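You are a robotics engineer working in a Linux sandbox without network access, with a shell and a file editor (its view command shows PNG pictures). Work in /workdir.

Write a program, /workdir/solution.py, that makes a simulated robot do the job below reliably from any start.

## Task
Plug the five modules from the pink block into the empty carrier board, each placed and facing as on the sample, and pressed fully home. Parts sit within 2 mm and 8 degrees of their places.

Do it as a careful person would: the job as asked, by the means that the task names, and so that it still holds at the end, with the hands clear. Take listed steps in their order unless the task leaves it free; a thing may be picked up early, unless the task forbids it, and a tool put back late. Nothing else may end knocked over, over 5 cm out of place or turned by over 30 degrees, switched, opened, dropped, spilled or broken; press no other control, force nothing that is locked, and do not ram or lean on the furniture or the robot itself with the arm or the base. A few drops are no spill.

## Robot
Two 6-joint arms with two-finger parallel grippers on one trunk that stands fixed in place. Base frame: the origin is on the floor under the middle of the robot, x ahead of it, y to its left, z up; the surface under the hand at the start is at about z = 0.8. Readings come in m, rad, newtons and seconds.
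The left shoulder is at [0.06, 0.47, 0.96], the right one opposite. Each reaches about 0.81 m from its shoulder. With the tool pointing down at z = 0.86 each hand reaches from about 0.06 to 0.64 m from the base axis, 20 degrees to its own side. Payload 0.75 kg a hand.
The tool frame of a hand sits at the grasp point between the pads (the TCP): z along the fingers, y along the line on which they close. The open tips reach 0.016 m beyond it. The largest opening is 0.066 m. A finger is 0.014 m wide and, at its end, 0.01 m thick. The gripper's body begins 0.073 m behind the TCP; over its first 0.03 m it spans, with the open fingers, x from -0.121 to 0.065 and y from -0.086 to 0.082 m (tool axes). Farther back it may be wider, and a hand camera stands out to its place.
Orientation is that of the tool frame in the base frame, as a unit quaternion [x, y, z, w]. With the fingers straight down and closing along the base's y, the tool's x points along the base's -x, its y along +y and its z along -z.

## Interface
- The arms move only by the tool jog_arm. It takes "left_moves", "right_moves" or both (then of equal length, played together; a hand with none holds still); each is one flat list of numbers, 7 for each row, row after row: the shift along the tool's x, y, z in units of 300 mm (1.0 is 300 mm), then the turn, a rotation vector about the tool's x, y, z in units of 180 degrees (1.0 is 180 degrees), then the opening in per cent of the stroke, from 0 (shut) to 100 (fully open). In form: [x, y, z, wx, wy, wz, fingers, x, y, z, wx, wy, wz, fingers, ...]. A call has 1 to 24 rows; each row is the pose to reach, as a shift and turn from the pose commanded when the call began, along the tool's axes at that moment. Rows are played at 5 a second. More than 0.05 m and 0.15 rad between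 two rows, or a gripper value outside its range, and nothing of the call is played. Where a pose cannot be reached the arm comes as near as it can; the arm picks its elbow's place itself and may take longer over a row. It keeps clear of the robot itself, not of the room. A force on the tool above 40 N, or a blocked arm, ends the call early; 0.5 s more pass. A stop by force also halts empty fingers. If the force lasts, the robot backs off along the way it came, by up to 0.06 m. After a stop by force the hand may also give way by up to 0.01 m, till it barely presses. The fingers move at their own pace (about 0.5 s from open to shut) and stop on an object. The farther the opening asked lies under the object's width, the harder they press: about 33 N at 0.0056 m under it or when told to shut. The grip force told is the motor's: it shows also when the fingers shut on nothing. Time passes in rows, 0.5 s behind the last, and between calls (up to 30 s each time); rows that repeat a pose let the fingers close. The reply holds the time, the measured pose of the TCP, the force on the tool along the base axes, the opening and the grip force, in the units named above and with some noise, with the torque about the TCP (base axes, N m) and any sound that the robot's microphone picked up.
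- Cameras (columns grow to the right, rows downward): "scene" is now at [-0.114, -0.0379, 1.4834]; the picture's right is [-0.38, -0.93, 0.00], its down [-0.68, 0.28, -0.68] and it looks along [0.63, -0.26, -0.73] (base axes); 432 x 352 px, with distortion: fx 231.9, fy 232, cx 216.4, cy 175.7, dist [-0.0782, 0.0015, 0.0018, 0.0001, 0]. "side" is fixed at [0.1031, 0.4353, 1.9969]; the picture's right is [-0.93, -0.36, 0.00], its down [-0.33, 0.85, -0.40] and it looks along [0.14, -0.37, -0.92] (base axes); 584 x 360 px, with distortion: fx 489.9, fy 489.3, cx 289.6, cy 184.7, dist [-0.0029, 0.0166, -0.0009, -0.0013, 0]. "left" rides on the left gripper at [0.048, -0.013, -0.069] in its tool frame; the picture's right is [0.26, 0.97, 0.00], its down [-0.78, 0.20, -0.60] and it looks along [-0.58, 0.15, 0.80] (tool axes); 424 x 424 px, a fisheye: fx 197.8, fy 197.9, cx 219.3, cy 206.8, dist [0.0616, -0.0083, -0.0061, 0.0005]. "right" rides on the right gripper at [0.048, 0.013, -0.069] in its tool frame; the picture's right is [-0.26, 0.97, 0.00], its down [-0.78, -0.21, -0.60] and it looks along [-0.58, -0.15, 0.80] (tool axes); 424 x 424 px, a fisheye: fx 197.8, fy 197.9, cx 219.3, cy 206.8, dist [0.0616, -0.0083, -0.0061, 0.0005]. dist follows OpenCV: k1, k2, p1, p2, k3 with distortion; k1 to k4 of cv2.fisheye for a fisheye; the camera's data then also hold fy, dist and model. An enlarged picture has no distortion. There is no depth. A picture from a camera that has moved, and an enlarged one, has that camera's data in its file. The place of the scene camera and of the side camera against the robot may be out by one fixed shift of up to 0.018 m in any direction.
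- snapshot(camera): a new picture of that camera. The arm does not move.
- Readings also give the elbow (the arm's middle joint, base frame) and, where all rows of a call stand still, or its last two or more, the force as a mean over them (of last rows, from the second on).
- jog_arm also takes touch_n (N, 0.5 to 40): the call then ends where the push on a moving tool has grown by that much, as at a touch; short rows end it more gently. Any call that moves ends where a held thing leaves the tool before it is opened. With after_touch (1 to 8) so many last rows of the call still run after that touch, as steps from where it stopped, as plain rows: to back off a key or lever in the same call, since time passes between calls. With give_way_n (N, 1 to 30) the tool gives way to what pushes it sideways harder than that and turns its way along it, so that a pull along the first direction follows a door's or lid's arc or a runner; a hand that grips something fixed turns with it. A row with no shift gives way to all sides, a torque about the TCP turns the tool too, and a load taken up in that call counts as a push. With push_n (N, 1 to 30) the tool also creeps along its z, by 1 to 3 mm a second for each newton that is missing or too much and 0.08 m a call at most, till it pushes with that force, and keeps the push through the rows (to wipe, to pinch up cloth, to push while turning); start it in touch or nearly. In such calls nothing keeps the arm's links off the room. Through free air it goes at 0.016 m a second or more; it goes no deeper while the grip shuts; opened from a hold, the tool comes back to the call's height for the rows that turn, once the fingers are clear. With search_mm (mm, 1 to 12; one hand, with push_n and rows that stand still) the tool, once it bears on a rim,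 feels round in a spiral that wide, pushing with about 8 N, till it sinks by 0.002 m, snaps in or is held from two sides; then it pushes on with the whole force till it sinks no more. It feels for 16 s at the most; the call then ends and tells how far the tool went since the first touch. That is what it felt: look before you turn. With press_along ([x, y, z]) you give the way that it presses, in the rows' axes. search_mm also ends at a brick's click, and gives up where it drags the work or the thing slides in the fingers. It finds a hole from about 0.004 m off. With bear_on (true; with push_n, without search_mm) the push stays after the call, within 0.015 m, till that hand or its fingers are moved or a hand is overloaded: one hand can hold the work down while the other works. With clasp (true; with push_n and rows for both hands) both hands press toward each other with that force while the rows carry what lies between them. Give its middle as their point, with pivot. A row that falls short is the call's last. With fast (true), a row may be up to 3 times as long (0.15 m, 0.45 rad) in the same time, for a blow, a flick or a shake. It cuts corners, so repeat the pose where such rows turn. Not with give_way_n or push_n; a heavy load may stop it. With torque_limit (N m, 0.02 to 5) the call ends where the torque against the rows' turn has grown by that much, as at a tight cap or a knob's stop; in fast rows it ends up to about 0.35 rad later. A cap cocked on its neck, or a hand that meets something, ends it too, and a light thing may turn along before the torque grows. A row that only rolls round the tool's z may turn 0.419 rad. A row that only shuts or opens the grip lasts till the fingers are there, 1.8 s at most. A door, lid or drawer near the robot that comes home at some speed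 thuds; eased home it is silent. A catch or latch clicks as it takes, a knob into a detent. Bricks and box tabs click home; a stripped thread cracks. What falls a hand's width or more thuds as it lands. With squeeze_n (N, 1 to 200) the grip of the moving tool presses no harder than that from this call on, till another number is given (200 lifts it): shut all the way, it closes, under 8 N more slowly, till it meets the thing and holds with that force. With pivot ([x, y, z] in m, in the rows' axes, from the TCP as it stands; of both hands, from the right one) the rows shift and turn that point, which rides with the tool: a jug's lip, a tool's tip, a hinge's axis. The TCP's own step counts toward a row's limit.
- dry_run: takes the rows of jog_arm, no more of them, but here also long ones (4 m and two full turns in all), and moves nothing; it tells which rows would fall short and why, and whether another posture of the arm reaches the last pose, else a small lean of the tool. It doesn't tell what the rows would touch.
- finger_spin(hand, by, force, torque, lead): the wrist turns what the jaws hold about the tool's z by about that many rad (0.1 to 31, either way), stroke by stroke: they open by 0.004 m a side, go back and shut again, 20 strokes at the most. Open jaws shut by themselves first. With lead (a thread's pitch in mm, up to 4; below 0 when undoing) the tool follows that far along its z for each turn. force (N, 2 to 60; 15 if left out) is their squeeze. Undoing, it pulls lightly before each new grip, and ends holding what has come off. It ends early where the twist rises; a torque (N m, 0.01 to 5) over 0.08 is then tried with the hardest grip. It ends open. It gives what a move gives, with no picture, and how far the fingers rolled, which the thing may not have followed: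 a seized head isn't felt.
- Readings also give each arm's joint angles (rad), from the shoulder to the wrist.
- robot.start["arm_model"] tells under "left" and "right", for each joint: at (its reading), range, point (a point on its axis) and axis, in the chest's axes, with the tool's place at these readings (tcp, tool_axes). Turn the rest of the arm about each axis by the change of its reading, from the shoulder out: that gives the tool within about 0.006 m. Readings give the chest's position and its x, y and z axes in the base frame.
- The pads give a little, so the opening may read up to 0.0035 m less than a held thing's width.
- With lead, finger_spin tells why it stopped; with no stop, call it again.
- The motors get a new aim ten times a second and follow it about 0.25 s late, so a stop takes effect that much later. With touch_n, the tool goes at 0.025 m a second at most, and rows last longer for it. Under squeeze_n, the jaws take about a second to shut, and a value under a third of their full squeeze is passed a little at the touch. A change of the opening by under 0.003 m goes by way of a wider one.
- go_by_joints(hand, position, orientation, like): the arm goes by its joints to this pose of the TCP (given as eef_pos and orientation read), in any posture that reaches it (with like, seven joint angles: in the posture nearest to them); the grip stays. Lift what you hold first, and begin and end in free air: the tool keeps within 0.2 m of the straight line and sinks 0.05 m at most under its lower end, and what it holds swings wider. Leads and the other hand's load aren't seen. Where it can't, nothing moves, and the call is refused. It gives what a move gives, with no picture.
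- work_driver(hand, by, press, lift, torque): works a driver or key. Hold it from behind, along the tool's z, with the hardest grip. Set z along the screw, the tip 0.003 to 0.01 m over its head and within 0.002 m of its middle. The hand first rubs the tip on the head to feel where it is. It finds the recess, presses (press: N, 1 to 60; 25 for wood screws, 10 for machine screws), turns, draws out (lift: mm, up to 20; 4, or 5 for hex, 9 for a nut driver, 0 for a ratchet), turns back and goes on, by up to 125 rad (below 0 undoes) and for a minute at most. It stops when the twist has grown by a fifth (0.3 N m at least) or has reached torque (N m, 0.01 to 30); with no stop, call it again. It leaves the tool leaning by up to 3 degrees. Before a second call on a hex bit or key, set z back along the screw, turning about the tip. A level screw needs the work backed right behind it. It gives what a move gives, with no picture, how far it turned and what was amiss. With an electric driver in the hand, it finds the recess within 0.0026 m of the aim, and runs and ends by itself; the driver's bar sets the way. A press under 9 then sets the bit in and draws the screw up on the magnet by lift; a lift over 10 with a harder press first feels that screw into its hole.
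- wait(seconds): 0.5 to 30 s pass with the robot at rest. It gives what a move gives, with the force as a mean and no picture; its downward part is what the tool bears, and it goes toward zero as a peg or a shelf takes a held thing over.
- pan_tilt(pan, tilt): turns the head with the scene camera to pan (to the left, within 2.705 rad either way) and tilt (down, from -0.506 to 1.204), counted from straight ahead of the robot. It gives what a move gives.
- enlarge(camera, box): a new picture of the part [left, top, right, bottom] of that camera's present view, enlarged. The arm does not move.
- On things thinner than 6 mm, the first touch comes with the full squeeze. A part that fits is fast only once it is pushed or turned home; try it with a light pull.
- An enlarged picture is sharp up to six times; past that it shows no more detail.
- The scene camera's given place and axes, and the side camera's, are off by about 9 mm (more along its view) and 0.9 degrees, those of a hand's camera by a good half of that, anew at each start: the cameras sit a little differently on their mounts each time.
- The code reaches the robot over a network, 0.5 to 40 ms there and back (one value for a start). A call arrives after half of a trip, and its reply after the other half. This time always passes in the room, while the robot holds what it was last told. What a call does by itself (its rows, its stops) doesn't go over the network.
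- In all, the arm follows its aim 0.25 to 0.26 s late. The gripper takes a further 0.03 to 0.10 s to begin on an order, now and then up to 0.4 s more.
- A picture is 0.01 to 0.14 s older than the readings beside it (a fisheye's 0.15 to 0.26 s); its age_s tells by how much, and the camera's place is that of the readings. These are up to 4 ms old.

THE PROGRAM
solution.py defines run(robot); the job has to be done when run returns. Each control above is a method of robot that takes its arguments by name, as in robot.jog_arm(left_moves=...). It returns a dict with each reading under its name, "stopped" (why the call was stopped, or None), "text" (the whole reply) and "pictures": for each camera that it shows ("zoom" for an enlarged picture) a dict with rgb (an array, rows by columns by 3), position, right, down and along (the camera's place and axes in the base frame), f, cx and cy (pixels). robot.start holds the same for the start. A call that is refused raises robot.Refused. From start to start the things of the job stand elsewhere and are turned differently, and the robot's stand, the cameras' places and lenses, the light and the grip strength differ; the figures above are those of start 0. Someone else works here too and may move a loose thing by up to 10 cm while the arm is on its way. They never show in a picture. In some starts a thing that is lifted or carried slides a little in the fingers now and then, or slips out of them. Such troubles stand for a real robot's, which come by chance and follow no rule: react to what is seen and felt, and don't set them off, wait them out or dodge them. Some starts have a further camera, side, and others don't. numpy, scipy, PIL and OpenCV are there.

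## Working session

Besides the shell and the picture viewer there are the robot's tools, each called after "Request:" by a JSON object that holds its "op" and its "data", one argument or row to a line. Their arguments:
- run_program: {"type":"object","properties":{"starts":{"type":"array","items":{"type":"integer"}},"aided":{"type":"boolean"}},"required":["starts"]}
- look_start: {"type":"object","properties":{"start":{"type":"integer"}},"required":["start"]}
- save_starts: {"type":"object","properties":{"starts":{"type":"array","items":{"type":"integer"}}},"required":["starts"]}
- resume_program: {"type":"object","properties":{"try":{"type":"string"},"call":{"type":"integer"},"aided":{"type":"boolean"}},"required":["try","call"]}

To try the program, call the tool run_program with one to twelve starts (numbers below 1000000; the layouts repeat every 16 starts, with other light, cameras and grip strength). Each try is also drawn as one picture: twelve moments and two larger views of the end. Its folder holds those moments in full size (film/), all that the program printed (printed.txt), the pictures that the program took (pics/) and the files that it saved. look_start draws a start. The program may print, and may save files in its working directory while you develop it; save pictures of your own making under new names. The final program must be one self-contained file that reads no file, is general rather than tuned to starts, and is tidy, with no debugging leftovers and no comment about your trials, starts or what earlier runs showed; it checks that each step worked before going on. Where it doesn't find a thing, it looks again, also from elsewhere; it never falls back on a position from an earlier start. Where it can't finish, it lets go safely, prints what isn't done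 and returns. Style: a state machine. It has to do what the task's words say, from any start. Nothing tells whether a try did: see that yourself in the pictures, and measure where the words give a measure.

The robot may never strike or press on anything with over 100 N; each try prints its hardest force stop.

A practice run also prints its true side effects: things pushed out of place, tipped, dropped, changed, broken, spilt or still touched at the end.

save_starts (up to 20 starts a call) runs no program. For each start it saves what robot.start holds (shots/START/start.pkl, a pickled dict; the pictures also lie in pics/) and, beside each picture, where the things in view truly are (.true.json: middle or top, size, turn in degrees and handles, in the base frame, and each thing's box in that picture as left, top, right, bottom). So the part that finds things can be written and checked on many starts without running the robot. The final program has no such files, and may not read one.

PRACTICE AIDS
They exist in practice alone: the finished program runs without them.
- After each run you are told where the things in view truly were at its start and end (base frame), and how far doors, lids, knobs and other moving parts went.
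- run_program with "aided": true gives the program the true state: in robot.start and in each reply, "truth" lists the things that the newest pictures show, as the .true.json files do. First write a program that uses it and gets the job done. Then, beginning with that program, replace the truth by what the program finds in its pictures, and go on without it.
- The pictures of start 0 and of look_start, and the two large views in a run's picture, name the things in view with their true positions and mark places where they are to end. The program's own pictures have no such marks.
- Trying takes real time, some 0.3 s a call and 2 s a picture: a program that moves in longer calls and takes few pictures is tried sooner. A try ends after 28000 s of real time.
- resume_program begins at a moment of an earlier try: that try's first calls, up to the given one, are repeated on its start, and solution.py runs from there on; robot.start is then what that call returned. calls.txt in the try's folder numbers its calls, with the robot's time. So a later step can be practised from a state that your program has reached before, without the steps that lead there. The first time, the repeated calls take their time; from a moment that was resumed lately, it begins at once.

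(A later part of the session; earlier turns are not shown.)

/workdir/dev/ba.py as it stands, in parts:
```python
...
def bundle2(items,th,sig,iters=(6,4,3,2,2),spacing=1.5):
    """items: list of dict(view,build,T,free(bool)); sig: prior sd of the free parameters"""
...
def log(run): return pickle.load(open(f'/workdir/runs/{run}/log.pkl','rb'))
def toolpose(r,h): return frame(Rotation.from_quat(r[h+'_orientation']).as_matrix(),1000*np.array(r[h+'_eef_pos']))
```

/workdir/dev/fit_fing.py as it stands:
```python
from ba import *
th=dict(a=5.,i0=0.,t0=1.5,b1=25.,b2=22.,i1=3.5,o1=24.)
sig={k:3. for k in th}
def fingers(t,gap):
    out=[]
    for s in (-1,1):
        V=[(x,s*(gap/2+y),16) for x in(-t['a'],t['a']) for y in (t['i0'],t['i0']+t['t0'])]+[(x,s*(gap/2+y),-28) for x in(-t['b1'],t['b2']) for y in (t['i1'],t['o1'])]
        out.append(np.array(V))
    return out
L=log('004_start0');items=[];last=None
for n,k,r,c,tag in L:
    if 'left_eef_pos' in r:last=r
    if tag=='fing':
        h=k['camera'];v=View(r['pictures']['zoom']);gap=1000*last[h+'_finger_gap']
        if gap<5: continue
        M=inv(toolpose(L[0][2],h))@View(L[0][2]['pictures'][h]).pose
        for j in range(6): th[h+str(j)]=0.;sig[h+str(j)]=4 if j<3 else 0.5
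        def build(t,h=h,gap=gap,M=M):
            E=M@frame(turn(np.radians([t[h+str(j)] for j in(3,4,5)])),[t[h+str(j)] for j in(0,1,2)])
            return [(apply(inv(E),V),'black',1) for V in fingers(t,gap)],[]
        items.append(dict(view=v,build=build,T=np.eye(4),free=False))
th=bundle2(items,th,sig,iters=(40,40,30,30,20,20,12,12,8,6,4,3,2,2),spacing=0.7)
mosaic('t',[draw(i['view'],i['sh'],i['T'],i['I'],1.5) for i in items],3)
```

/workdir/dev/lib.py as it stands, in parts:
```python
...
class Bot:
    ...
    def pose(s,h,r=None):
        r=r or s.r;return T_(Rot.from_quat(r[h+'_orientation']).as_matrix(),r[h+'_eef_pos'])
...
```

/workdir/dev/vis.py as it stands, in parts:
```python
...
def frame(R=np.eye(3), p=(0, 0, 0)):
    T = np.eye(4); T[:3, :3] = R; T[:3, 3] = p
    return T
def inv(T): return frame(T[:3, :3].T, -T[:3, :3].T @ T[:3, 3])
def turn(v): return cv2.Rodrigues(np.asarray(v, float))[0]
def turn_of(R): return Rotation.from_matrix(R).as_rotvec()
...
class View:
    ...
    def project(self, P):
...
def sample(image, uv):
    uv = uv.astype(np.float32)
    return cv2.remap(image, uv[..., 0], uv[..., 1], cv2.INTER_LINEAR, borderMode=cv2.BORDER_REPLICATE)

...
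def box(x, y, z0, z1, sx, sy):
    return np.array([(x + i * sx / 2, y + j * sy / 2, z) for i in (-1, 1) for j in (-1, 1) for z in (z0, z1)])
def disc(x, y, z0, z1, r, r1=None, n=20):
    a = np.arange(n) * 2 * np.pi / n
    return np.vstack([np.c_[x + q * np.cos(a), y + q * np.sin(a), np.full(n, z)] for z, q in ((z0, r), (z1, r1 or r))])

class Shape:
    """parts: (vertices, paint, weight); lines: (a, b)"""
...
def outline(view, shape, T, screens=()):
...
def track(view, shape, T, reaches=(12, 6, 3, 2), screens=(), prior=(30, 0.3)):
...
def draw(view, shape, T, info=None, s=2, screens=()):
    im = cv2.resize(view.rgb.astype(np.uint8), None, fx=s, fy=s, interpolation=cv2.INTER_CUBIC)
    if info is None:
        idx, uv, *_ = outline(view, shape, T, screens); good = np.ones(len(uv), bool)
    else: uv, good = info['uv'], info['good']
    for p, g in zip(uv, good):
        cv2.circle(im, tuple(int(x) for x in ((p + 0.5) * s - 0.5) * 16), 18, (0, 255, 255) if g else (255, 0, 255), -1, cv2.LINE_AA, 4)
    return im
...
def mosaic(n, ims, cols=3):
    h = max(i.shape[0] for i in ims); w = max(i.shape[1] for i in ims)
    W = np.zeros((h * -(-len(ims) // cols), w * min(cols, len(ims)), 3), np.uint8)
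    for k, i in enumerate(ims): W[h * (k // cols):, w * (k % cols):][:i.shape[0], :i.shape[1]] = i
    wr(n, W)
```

View /workdir/v/t.png

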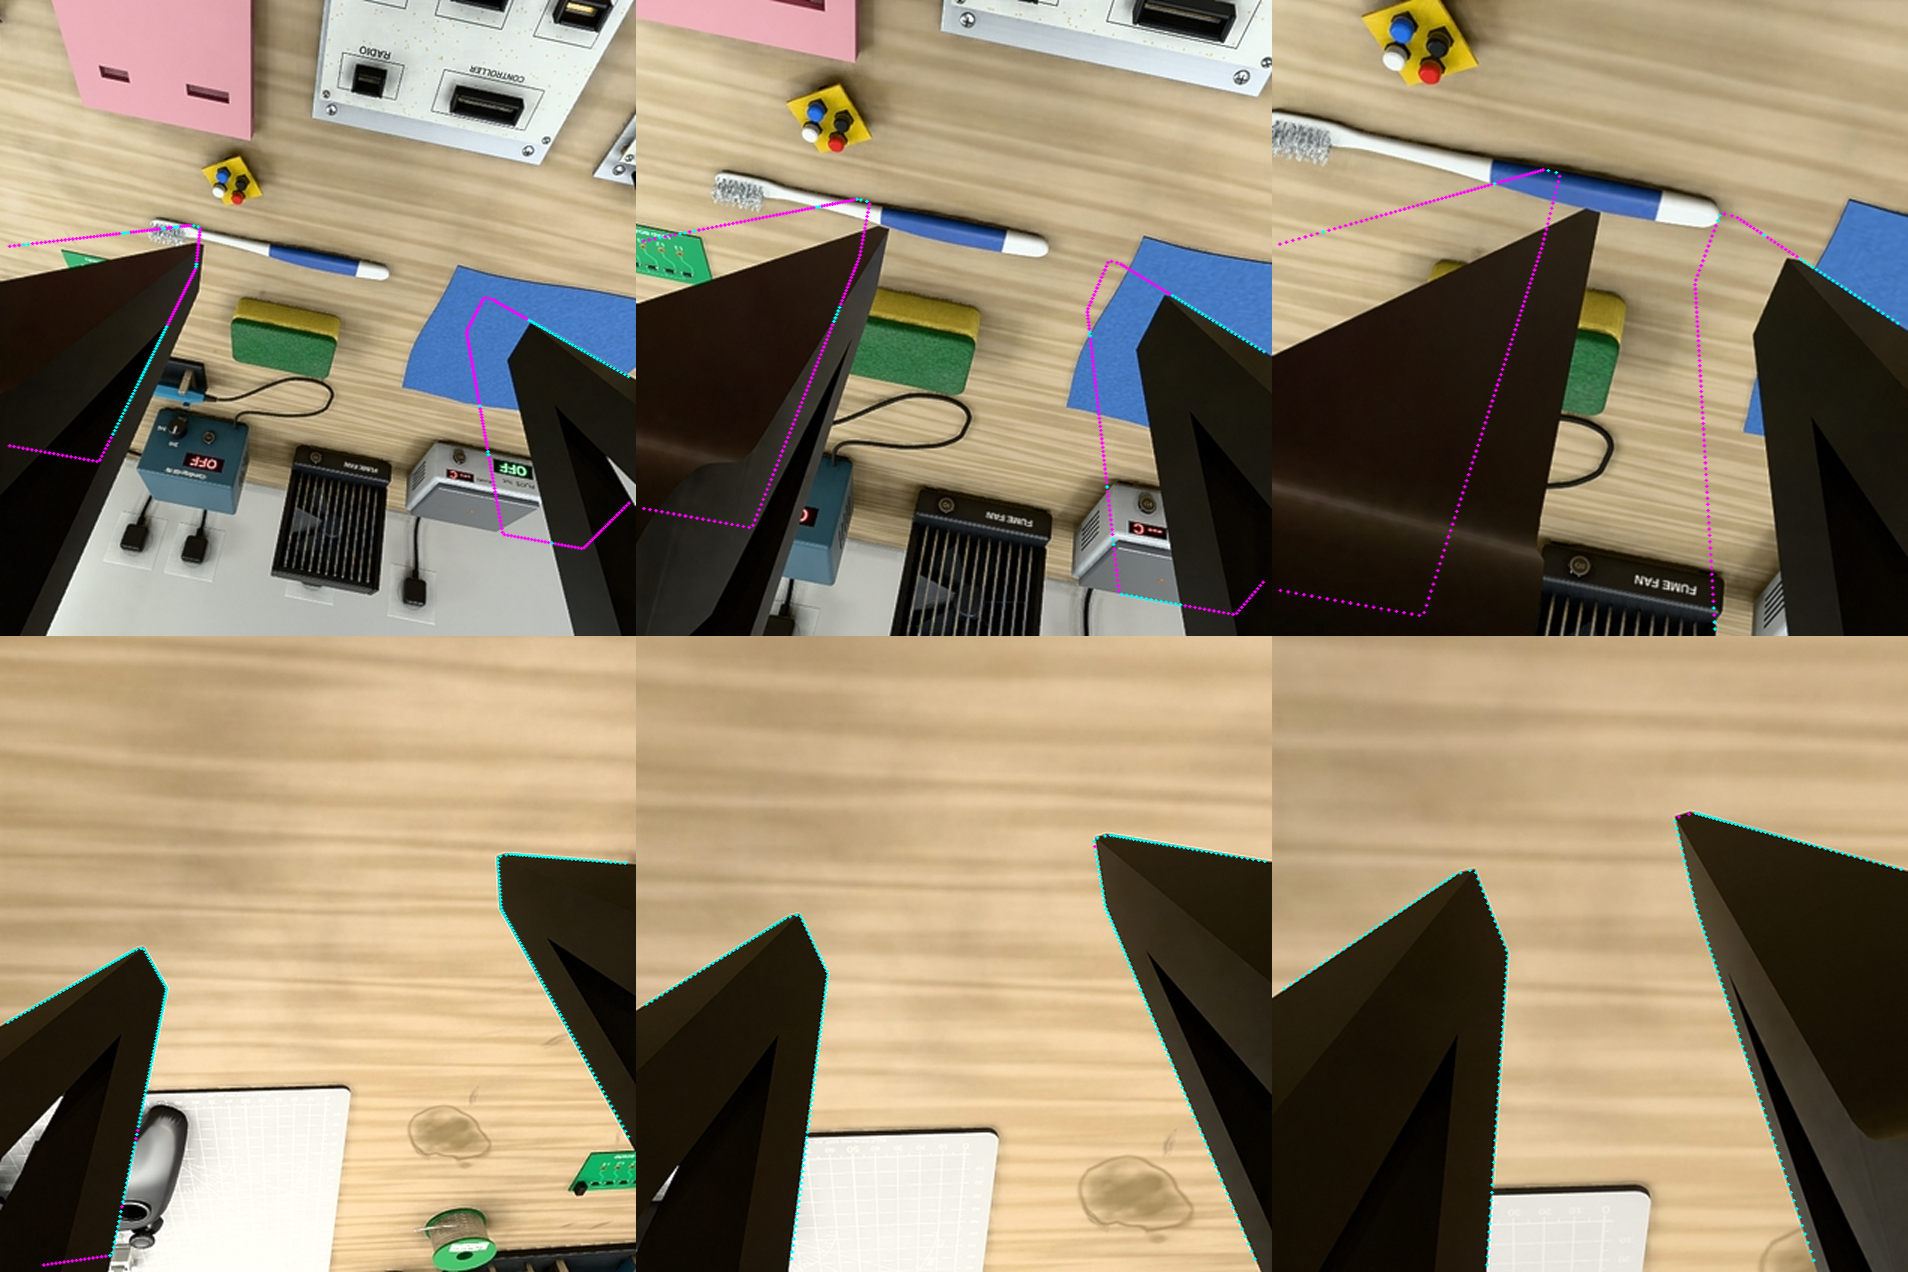

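```bash
cd /workdir/dev; python3 - <<'EOF'
s=open('fit_fing.py').read()
s=s.replace("th=dict(a=5.,i0=0.,t0=1.5,b1=25.,b2=22.,i1=3.5,o1=24.)","th=dict(a=4.9,i0=-0.3,t0=1.8,b1=21.3,b2=13.5,i1=4.2,o1=21.2)")
s=s.replace("th=bundle2(items,th,sig,iters=(40,40,30,30,20,20,12,12,8,6,4,3,2,2),spacing=0.7)","""
def slide(v,sh,span=12,step=1.5):
    idx,uv,nor,*_=outline(v,sh,np.eye(4));P=sh.points[idx][::3];nor=nor[::3]
    g=np.log(cv2.GaussianBlur(v.rgb.max(-1),(0,0),3)+30)
    a=np.arange(-span,span+.1,step);D=np.stack(np.meshgrid(a,a,a),-1).reshape(-1,3)
    U=v.project(P[None]-D[:,None]);s=np.clip(sample(g,U+5*nor)-sample(g,U-5*nor),-1,0.8).mean(1)
    return D[s.argmax()]
for h,it in(('left',items[0]),('right',items[3])):
    d=slide(it['view'],Shape(*it['build'](th),spacing=0.7));print(d)
    for j in range(3): th[h+str(j)]=d[j]
th=bundle2(items,th,sig,iters=(20,12,12,8,6,4,3,2,2),spacing=0.7)""")
open('fit_fing.py','w').write(s)
EOF
python3 fit_fing.py
```

```text
[-9.  -1.5  3. ]
[0.  1.5 7.5]
reach 20 rms 2.427 n 1362 q [0.46 0.61 0.57 0.13 0.01 0.18]
reach 12 rms 0.988 n 1364 q [0.89 0.91 0.76 0.75 0.64 0.58]
reach 12 rms 0.794 n 1360 q [0.89 0.91 0.85 0.91 0.8  0.7 ]
reach 8 rms 0.437 n 1354 q [0.88 0.97 0.87 0.93 0.99 0.88]
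reach 6 rms 0.380 n 1355 q [0.88 0.97 0.9  0.93 1.   1.  ]
reach 4 rms 0.364 n 1352 q [0.89 0.97 0.9  0.92 1.   1.  ]
reach 3 rms 0.359 n 1350 q [0.88 0.95 0.9  0.93 1.   1.  ]
reach 2 rms 0.330 n 1295 q [0.88 0.94 0.9  0.91 0.99 1.  ]
reach 2 rms 0.322 n 1279 q [0.89 0.93 0.9  0.91 0.99 1.  ]
{'a': (4.96, 0.04), 'i0': (-0.25, 0.02), 't0': (1.8, 0.08), 'b1': (21.52, 0.22), 'b2': (13.23, 0.23), 'i1': (4.25, 0.05), 'o1': (20.72, 0.18), 'left0': (-8.11, 0.15), 'left1': (-0.47, 0.45), 'left2': (1.72, 0.1), 'left3': (0.58, 0.27), 'left4': (-0.55, 0.08), 'left5': (0.18, 0.05), 'right0': (1.94, 0.15), 'right1': (1.99, 0.42), 'right2': (8.07, 0.11), 'right3': (0.7, 0.27), 'right4': (-0.78, 0.09), 'right5': (0.52, 0.05)}
```

View /workdir/v/t.png

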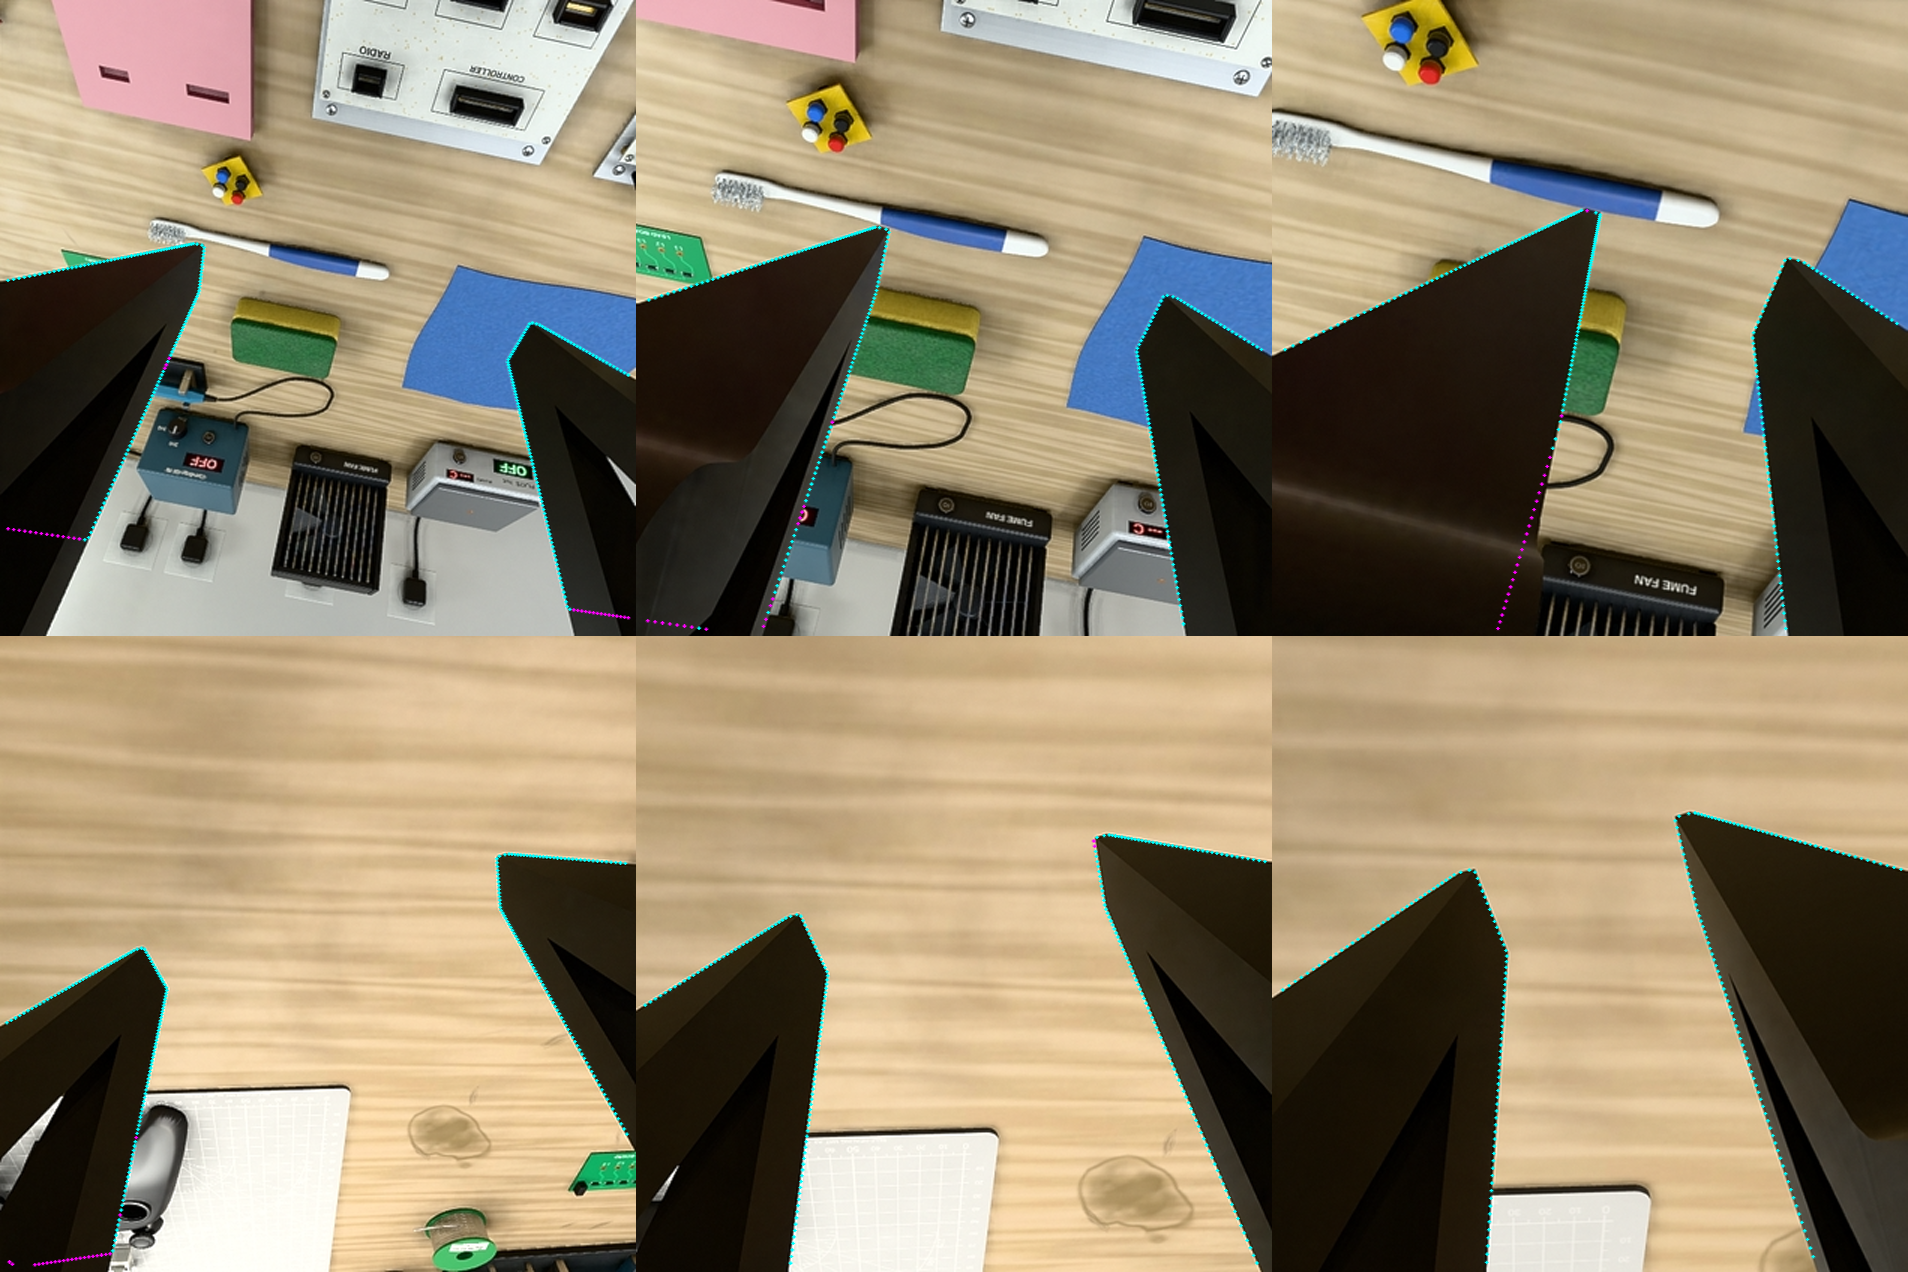

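```bash
cd /workdir/dev; cat > fit_all.py <<'EOF'
from ba import *
from rect2 import rectify,grid
N=['red','blue','yellow','purple','green']
th=dict(H=8.5,H2=10.,ins=1.2,sw=10.3,pw=128.,ph=87.,Pw=137.,Ph=122.6,Pz=-7.7,Py=0.5,Pt=3.,px=0.,py=0.5,Z=13.4,t=1.6,y0=-19.5,y1=28.5,lo=-0.3)
for n,(x,l,a,b) in zip(N,[(-45,20.3,28,30),(0,24.1,32,30),(45,28.4,30,30),(-22,35.2,52,22),(40,16.2,32,18)]):
    th.update({n+'x':x,n+'l':l,n+'a':a,n+'b':b,n+'ox':0.,n+'oy':0.})
th.update(rh=8.,rw=15.,ry=1.,tx=0.,ty=-9.5,tw=10.,td=4.,tz=7.,cr=8.5,cz0=24.5,cz1=26.5,dr=8.,dz0=9.5,dz1=15.,dr1=4.,
  sy=3.5,sw_=29.,sh=19.,sz=3.,ow=14.,oy0=-14.,
  kr=9.,kb=6.,kz=3.5,kc=3.6,kt=8.,
  ux=-22.,uw=8.,ud=8.5,uz=3.2,c1x=4.,c1w=9.,c1d=9.,c1z=1.2,c2x=-10.,c2w=4.,c2d=5.2,bx=19.,bw=4.5,bd=5.5,bz=2.,
  gx=-6.,gw=16.5,gd=15.,gz=3.,PL=10.,pwid=5.5)
def place(t,n): return np.array([t[n+'x'],t['y0'] if n in N[:3] else t['y1']])
def board(t):
    parts=[(box(t['px'],t['py'],-1.6,0,t['pw'],t['ph']),'white',0.01),(box(0,t['Py'],t['Pz']-t['Pt'],t['Pz'],t['Pw'],t['Ph']),'plate',0.3)];lines=[]
    for n in N:
        x,y=place(t,n)
        parts.append((np.vstack([box(x,y,0,t['H'],t[n+'l'],t['sw']),box(x,y,t['H'],t['H2'],t[n+'l']-2*t['ins'],t['sw']-2*t['ins'])[1::2]]),'black',1))
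        c=[(x+i*(t[n+'a']+t['lo'])/2,y+j*(t[n+'b']+t['lo'])/2,0.02) for i,j in((-1,-1),(1,-1),(1,1),(-1,1))]
        lines+=[(c[i],c[(i+1)%4]) for i in range(4)]
    return parts,lines
def module(t,n):
    P=[(box(0,0,-t['t'],0,t[n+'a'],t[n+'b']),n,1)]
    if n=='red':
        P+=[(box(0,t['ry'],0,t['rh'],t['rw'],t['rw']),'metal',0.3),(box(t['tx'],t['ty'],0,t['tz'],t['tw'],t['td']),'teal',1),(disc(0,t['ry'],t['dz0'],t['dz1'],t['dr'],t['dr1']),'black',0.5),(disc(0,t['ry'],t['dz1'],t['cz0'],2.5,n=8),'black',0),(disc(0,t['ry'],t['cz0'],t['cz1'],t['cr']),'black',1)]
    if n=='blue':
        P+=[(box(0,t['sy'],0,t['sz'],t['sw_'],t['sh']),'black',1),(box(0,(t['oy0']-6)/2,0,0.2,t['ow'],-6-t['oy0']),'orange',1)]
    if n=='yellow':
        for (x,y),c in zip([(0,1),(1,0),(0,-1),(-1,0)],['white','blue','black','red']):
            P+=[(box(x*t['kr'],y*t['kr'],0,t['kz'],t['kb'],t['kb']),'black',1),(disc(x*t['kr'],y*t['kr'],t['kz']+0.5,t['kt'],t['kc'],n=16),c,1)]
    if n=='purple':
        P+=[(box(t['ux'],0,0,t['uz'],t['uw'],t['ud']),'metal',0.3),(box(t['c1x'],0,0,t['c1z'],t['c1w'],t['c1d']),'black',1),(box(t['c2x'],0,0,t['c1z'],t['c2w'],t['c2d']),'black',1),(box(t['bx'],0,0,t['bz'],t['bw'],t['bd']),'metal',0.3)]
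    if n=='green':
        P+=[(box(t['gx'],0,0,t['gz'],t['gw'],t['gd']),'metal',0.5)]
    return P
def sample_(t):
    parts,lines=board(t)
    for n in N: parts+=[(V+np.r_[place(t,n)+[t[n+'ox'],t[n+'oy']],t['Z']],c,w) for V,c,w in module(t,n)]
    return parts,lines
def fingers(gap,m=0):
    return [(np.array([(x,s*(gap/2+y),16+m) for x in(-5,5) for y in (-0.25,1.55)]+[(x,s*(gap/2+y),-50) for x in(-30,22) for y in (6.5,30)]),'black',1) for s in(-1,1)]
ERR={'left':[-8.11,-.47,1.72,.58,-.55,.18],'right':[1.94,1.99,8.07,.7,-.78,.52]}
if __name__=='__main__':
    items=[];F=Shape(fingers(66))
    for run in('003_start0','005_start0'):
        L=log(run);prev=None
        for n,k,r,c,tag in L:
            if tag not in('carrier','sample','sm','sock'):continue
            h=k['camera'];v=View(r['pictures']['zoom']);e=ERR[h]
            M=inv(toolpose(L[0][2],h))@View(L[0][2]['pictures'][h]).pose@frame(turn(np.radians(e[3:])),e[:3]);scr=[(F,inv(M),1.0)]
            build=board if tag in('carrier','sock') else sample_
            sh=Shape(*build(th))
            if tag in('carrier','sample'):
                best=None
                for dx in(-14,-7,0,7,14):
                  for dy in(-14,-7,0,7,14):
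                    W=frame(turn([0,0,-np.pi/2]),[372+dx,80+dy+170*(tag=='sample'),812])
                    T,q,I=track(v,sh,inv(v.pose)@W,(20,12,6,3,2),scr)
                    if best is None or q>best[1]:best=(T,q)
                  if best[1]>0.8:break
                prev=best[0];print(run,tag,best[1],(v.pose@prev)[:3,3],np.degrees(turn_of((v.pose@prev)[:3,:3]@W[:3,:3].T)))
            items.append(dict(view=v,build=build,T=prev,free=True,screens=scr))
    fixed=['yellowx','redx','bluex','y0','pw','ph','px','py','PL','pwid']
    th=bundle2(items,th,{k:1.5 for k in th if k not in fixed},iters=(12,10,8,6,4,3,3,2,2),spacing=1.2)
    pickle.dump((th,[(i['T']) for i in items]),open('all.pkl','wb'))
    ims=[draw(i['view'],i['sh'],i['T'],i['I'],1.5) for i in items]
    mosaic('t',[ims[i] for i in (10,11,12,14,16,17,18,19,20)],3);mosaic('t2',[ims[i] for i in (24,30,32,37,39,43,45,47,48)],3)
EOF
time python3 fit_all.py
```

```text
003_start0 carrier 0.9738248728497846 [368.445  86.197 815.335] [-3.958  1.595  0.535]
003_start0 carrier 0.9449467129685066 [371.236  84.884 815.609] [-4.364  1.156  0.702]
003_start0 carrier 0.9969479561431422 [377.804  77.407 816.625] [-3.859  0.808  0.661]
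003_start0 carrier 0.9991711680813972 [374.104  77.021 811.599] [-3.979  1.893 -0.335]
003_start0 carrier 0.9749749450286449 [367.327  70.675 814.779] [-4.032  0.836  0.37 ]
003_start0 carrier 0.9741483914883542 [368.637  82.962 815.636] [-4.175  1.568  0.357]
003_start0 carrier 0.9759413776817276 [362.596  81.327 817.632] [-4.576  0.546  0.995]
003_start0 carrier 0.9743107972399494 [368.275  85.729 815.25 ] [-3.967  1.594  0.509]
003_start0 sample 0.798462576946714 [370.994 256.578 813.641] [-4.056  0.275  1.178]
003_start0 sample 0.8411805884876815 [374.065 255.128 812.424] [-4.409 -0.103  1.379]
003_start0 sample 0.875185072287058 [380.31  247.436 814.532] [-3.772 -0.481  1.293]
003_start0 sample 0.9096471077146848 [374.728 246.067 809.031] [-4.054  0.84   0.598]
003_start0 sample 0.936905266985878 [369.752 240.16  813.101] [-4.086 -0.247  1.004]
003_start0 sample 0.8055845012015397 [371.742 252.537 813.113] [-4.389  0.385  0.959]
003_start0 sample 0.8036936946559994 [365.534 252.554 814.84 ] [-4.177 -0.455  1.651]
003_start0 sample 0.7962865579871364 [370.901 255.704 813.934] [-4.025  0.317  1.111]
005_start0 carrier 0.9615278744798329 [362.987  84.556 802.327] [-3.38  -0.857  3.665]
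005_start0 carrier 0.9348283665943945 [373.953  86.509 811.8  ] [-3.251 -2.295  2.216]
005_start0 carrier 0.907947800550121 [378.03   88.314 817.984] [-3.075 -2.994  1.329]
005_start0 carrier 0.9923863079912175 [374.098  68.808 796.435] [-6.851 -1.288  0.212]
005_start0 sample 0.2324344023323615 [387.816 246.232 811.365] [-2.363  1.983  3.032]
005_start0 sample 0.8042237110399069 [365.872 264.071 812.473] [-2.824  2.098  1.283]
reach 12 rms 0.698 n 25701 q [0.91 0.9  0.95 0.94 0.9  0.92 0.9  0.91 0.73 0.76 0.63 0.74 0.61 0.71 0.61 0.81 0.75 0.93 0.83 0.68 0.63 0.82 0.89 0.74 0.85 0.87 0.7  0.9  0.71 0.73 0.73 0.73 0.49 0.76 0.74 0.73 0.93 0.85 0.87
 0.81 0.82 0.9  0.93 0.95 0.17 0.09 0.07 0.69 0.66 0.65]
reach 10 rms 0.505 n 25582 q [0.91 0.9  0.94 0.94 0.9  0.91 0.9  0.84 0.77 0.78 0.94 0.91 0.66 0.7  0.67 0.84 0.88 0.93 0.9  0.73 0.7  0.84 0.9  0.89 0.96 0.96 0.83 0.94 0.76 0.8  0.8  0.89 0.66 0.72 0.69 0.76 0.93 0.87 0.89
 0.87 0.83 0.96 0.93 0.99 0.18 0.09 0.09 0.78 0.72 0.77]
reach 8 rms 0.403 n 25373 q [0.91 0.9  0.94 0.94 0.91 0.9  0.9  0.84 0.77 0.78 0.98 0.94 0.71 0.66 0.68 0.83 0.89 0.95 0.91 0.74 0.69 0.84 0.9  0.93 0.97 0.96 0.83 0.93 0.77 0.82 0.84 0.9  0.74 0.74 0.7  0.77 0.95 0.89 0.92
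 0.87 0.84 0.97 0.93 0.99 0.19 0.1  0.09 0.78 0.8  0.79]
reach 6 rms 0.349 n 25129 q [0.91 0.9  0.94 0.94 0.9  0.91 0.9  0.85 0.77 0.78 0.98 0.94 0.72 0.67 0.68 0.83 0.89 0.96 0.92 0.75 0.67 0.85 0.9  0.91 0.98 0.96 0.83 0.95 0.77 0.82 0.85 0.9  0.74 0.74 0.7  0.77 0.95 0.89 0.92
 0.88 0.86 0.97 0.93 0.99 0.19 0.11 0.11 0.81 0.78 0.78]
reach 4 rms 0.283 n 24677 q [0.91 0.9  0.94 0.94 0.9  0.91 0.91 0.85 0.78 0.78 0.97 0.94 0.71 0.66 0.68 0.83 0.88 0.96 0.93 0.76 0.67 0.85 0.91 0.91 0.97 0.97 0.75 0.96 0.76 0.82 0.85 0.9  0.75 0.74 0.71 0.77 0.95 0.87 0.91
 0.96 0.87 0.96 0.93 0.99 0.2  0.12 0.13 0.84 0.79 0.78]
reach 3 rms 0.244 n 24279 q [0.91 0.84 0.94 0.94 0.9  0.91 0.9  0.85 0.77 0.78 0.98 0.93 0.75 0.68 0.68 0.83 0.89 0.96 0.93 0.8  0.71 0.85 0.91 0.9  0.97 0.97 0.91 0.95 0.75 0.81 0.86 0.91 0.73 0.74 0.72 0.77 0.95 0.89 0.91
 0.99 0.87 0.96 0.93 0.99 0.2  0.12 0.13 0.85 0.77 0.79]
reach 3 rms 0.241 n 24309 q [0.91 0.84 0.94 0.94 0.91 0.92 0.9  0.85 0.77 0.8  0.98 0.92 0.75 0.7  0.68 0.83 0.89 0.96 0.93 0.81 0.71 0.85 0.92 0.89 0.96 0.97 0.94 0.95 0.75 0.81 0.87 0.9  0.73 0.75 0.72 0.77 0.94 0.89 0.9
 0.99 0.87 0.95 0.93 0.99 0.21 0.12 0.14 0.85 0.77 0.78]
reach 2 rms 0.188 n 23476 q [0.91 0.84 0.94 0.94 0.91 0.92 0.9  0.86 0.77 0.8  0.98 0.93 0.75 0.71 0.68 0.83 0.88 0.95 0.92 0.81 0.72 0.85 0.92 0.89 0.96 0.97 0.94 0.95 0.74 0.81 0.87 0.91 0.72 0.76 0.73 0.78 0.94 0.89 0.9
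 0.99 0.87 0.91 0.93 0.98 0.2  0.11 0.15 0.84 0.76 0.79]
reach 2 rms 0.188 n 23481 q [0.91 0.84 0.94 0.94 0.91 0.92 0.9  0.86 0.77 0.8  0.98 0.94 0.75 0.72 0.67 0.83 0.89 0.96 0.92 0.81 0.72 0.84 0.92 0.89 0.96 0.97 0.94 0.95 0.74 0.81 0.86 0.89 0.72 0.76 0.73 0.77 0.93 0.89 0.89
 0.99 0.87 0.91 0.93 0.97 0.2  0.11 0.14 0.84 0.76 0.79]
{'H': (9.0, 0.02), 'H2': (9.43, 0.44), 'ins': (1.39, 1.43), 'sw': (10.24, 0.01), 'Pw': (137.15, 0.05), 'Ph': (122.61, 0.05), 'Pz': (-7.78, 0.05), 'Py': (0.58, 0.02), 'Pt': (3.56, 0.08), 'Z': (13.23, 0.02), 't': (1.59, 0.02), 'y1': (28.54, 0.02), 'lo': (-0.17, 0.01), 'redl': (20.15, 0.05), 'reda': (27.89, 0.02), 'redb': (29.93, 0.02), 'redox': (-0.03, 0.02), 'redoy': (0.01, 0.02), 'bluel': (24.23, 0.05), 'bluea': (31.88, 0.02), 'blueb': (29.9, 0.02), 'blueox': (-0.04, 0.01), 'blueoy': (0.04, 0.02), 'yellowl': (28.2, 0.03), 'yellowa': (29.87, 0.02), 'yellowb': (29.88, 0.02), 'yellowox': (-0.03, 0.02), 'yellowoy': (0.01, 0.02), 'purplex': (-22.03, 0.02), 'purplel': (35.22, 0.06), 'purplea': (51.94, 0.03), 'purpleb': (21.93, 0.02), 'purpleox': (-0.03, 0.03), 'purpleoy': (-0.01, 0.02), 'greenx': (39.99, 0.02), 'greenl': (16.21, 0.06), 'greena': (31.82, 0.03), 'greenb': (17.87, 0.02), 'greenox': (-0.01, 0.03), 'greenoy': (-0.04, 0.02), 'rh': (9.66, 0.27), 'rw': (15.65, 0.12), 'ry': (1.0, 0.03), 'tx': (-0.11, 0.04), 'ty': (-10.12, 0.03), 'tw': (9.8, 0.07), 'td': (4.28, 0.06), 'tz': (7.52, 0.09), 'cr': (9.02, 0.02), 'cz0': (25.09, 0.09), 'cz1': (25.05, 0.05), 'dr': (8.98, 0.04), 'dz0': (10.01, 0.07), 'dz1': (14.89, 0.43), 'dr1': (5.32, 0.58), 'sy': (3.47, 0.01), 'sw_': (28.79, 0.03), 'sh': (18.82, 0.02), 'sz': (2.46, 0.04), 'ow': (13.87, 0.05), 'oy0': (-13.99, 0.02), 'kr': (9.0, 0.01), 'kb': (6.34, 0.02), 'kz': (3.4, 0.06), 'kc': (3.9, 0.01), 'kt':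 (6.94, 0.05), 'ux': (-22.29, 0.07), 'uw': (7.73, 0.14), 'ud': (7.28, 0.14), 'uz': (3.32, 0.31), 'c1x': (4.06, 0.03), 'c1w': (9.04, 0.04), 'c1d': (8.89, 0.04), 'c1z': (1.13, 0.06), 'c2x': (-9.95, 0.03), 'c2w': (4.06, 0.05), 'c2d': (4.88, 0.06), 'bx': (19.11, 0.06), 'bw': (4.17, 0.12), 'bd': (5.08, 0.14), 'bz': (2.48, 0.19), 'gx': (-5.94, 0.03), 'gw': (16.76, 0.06), 'gd': (14.79, 0.05), 'gz': (2.83, 0.08)}
real	5m7.800s
user	8m17.275s
sys	0m37.871s
```

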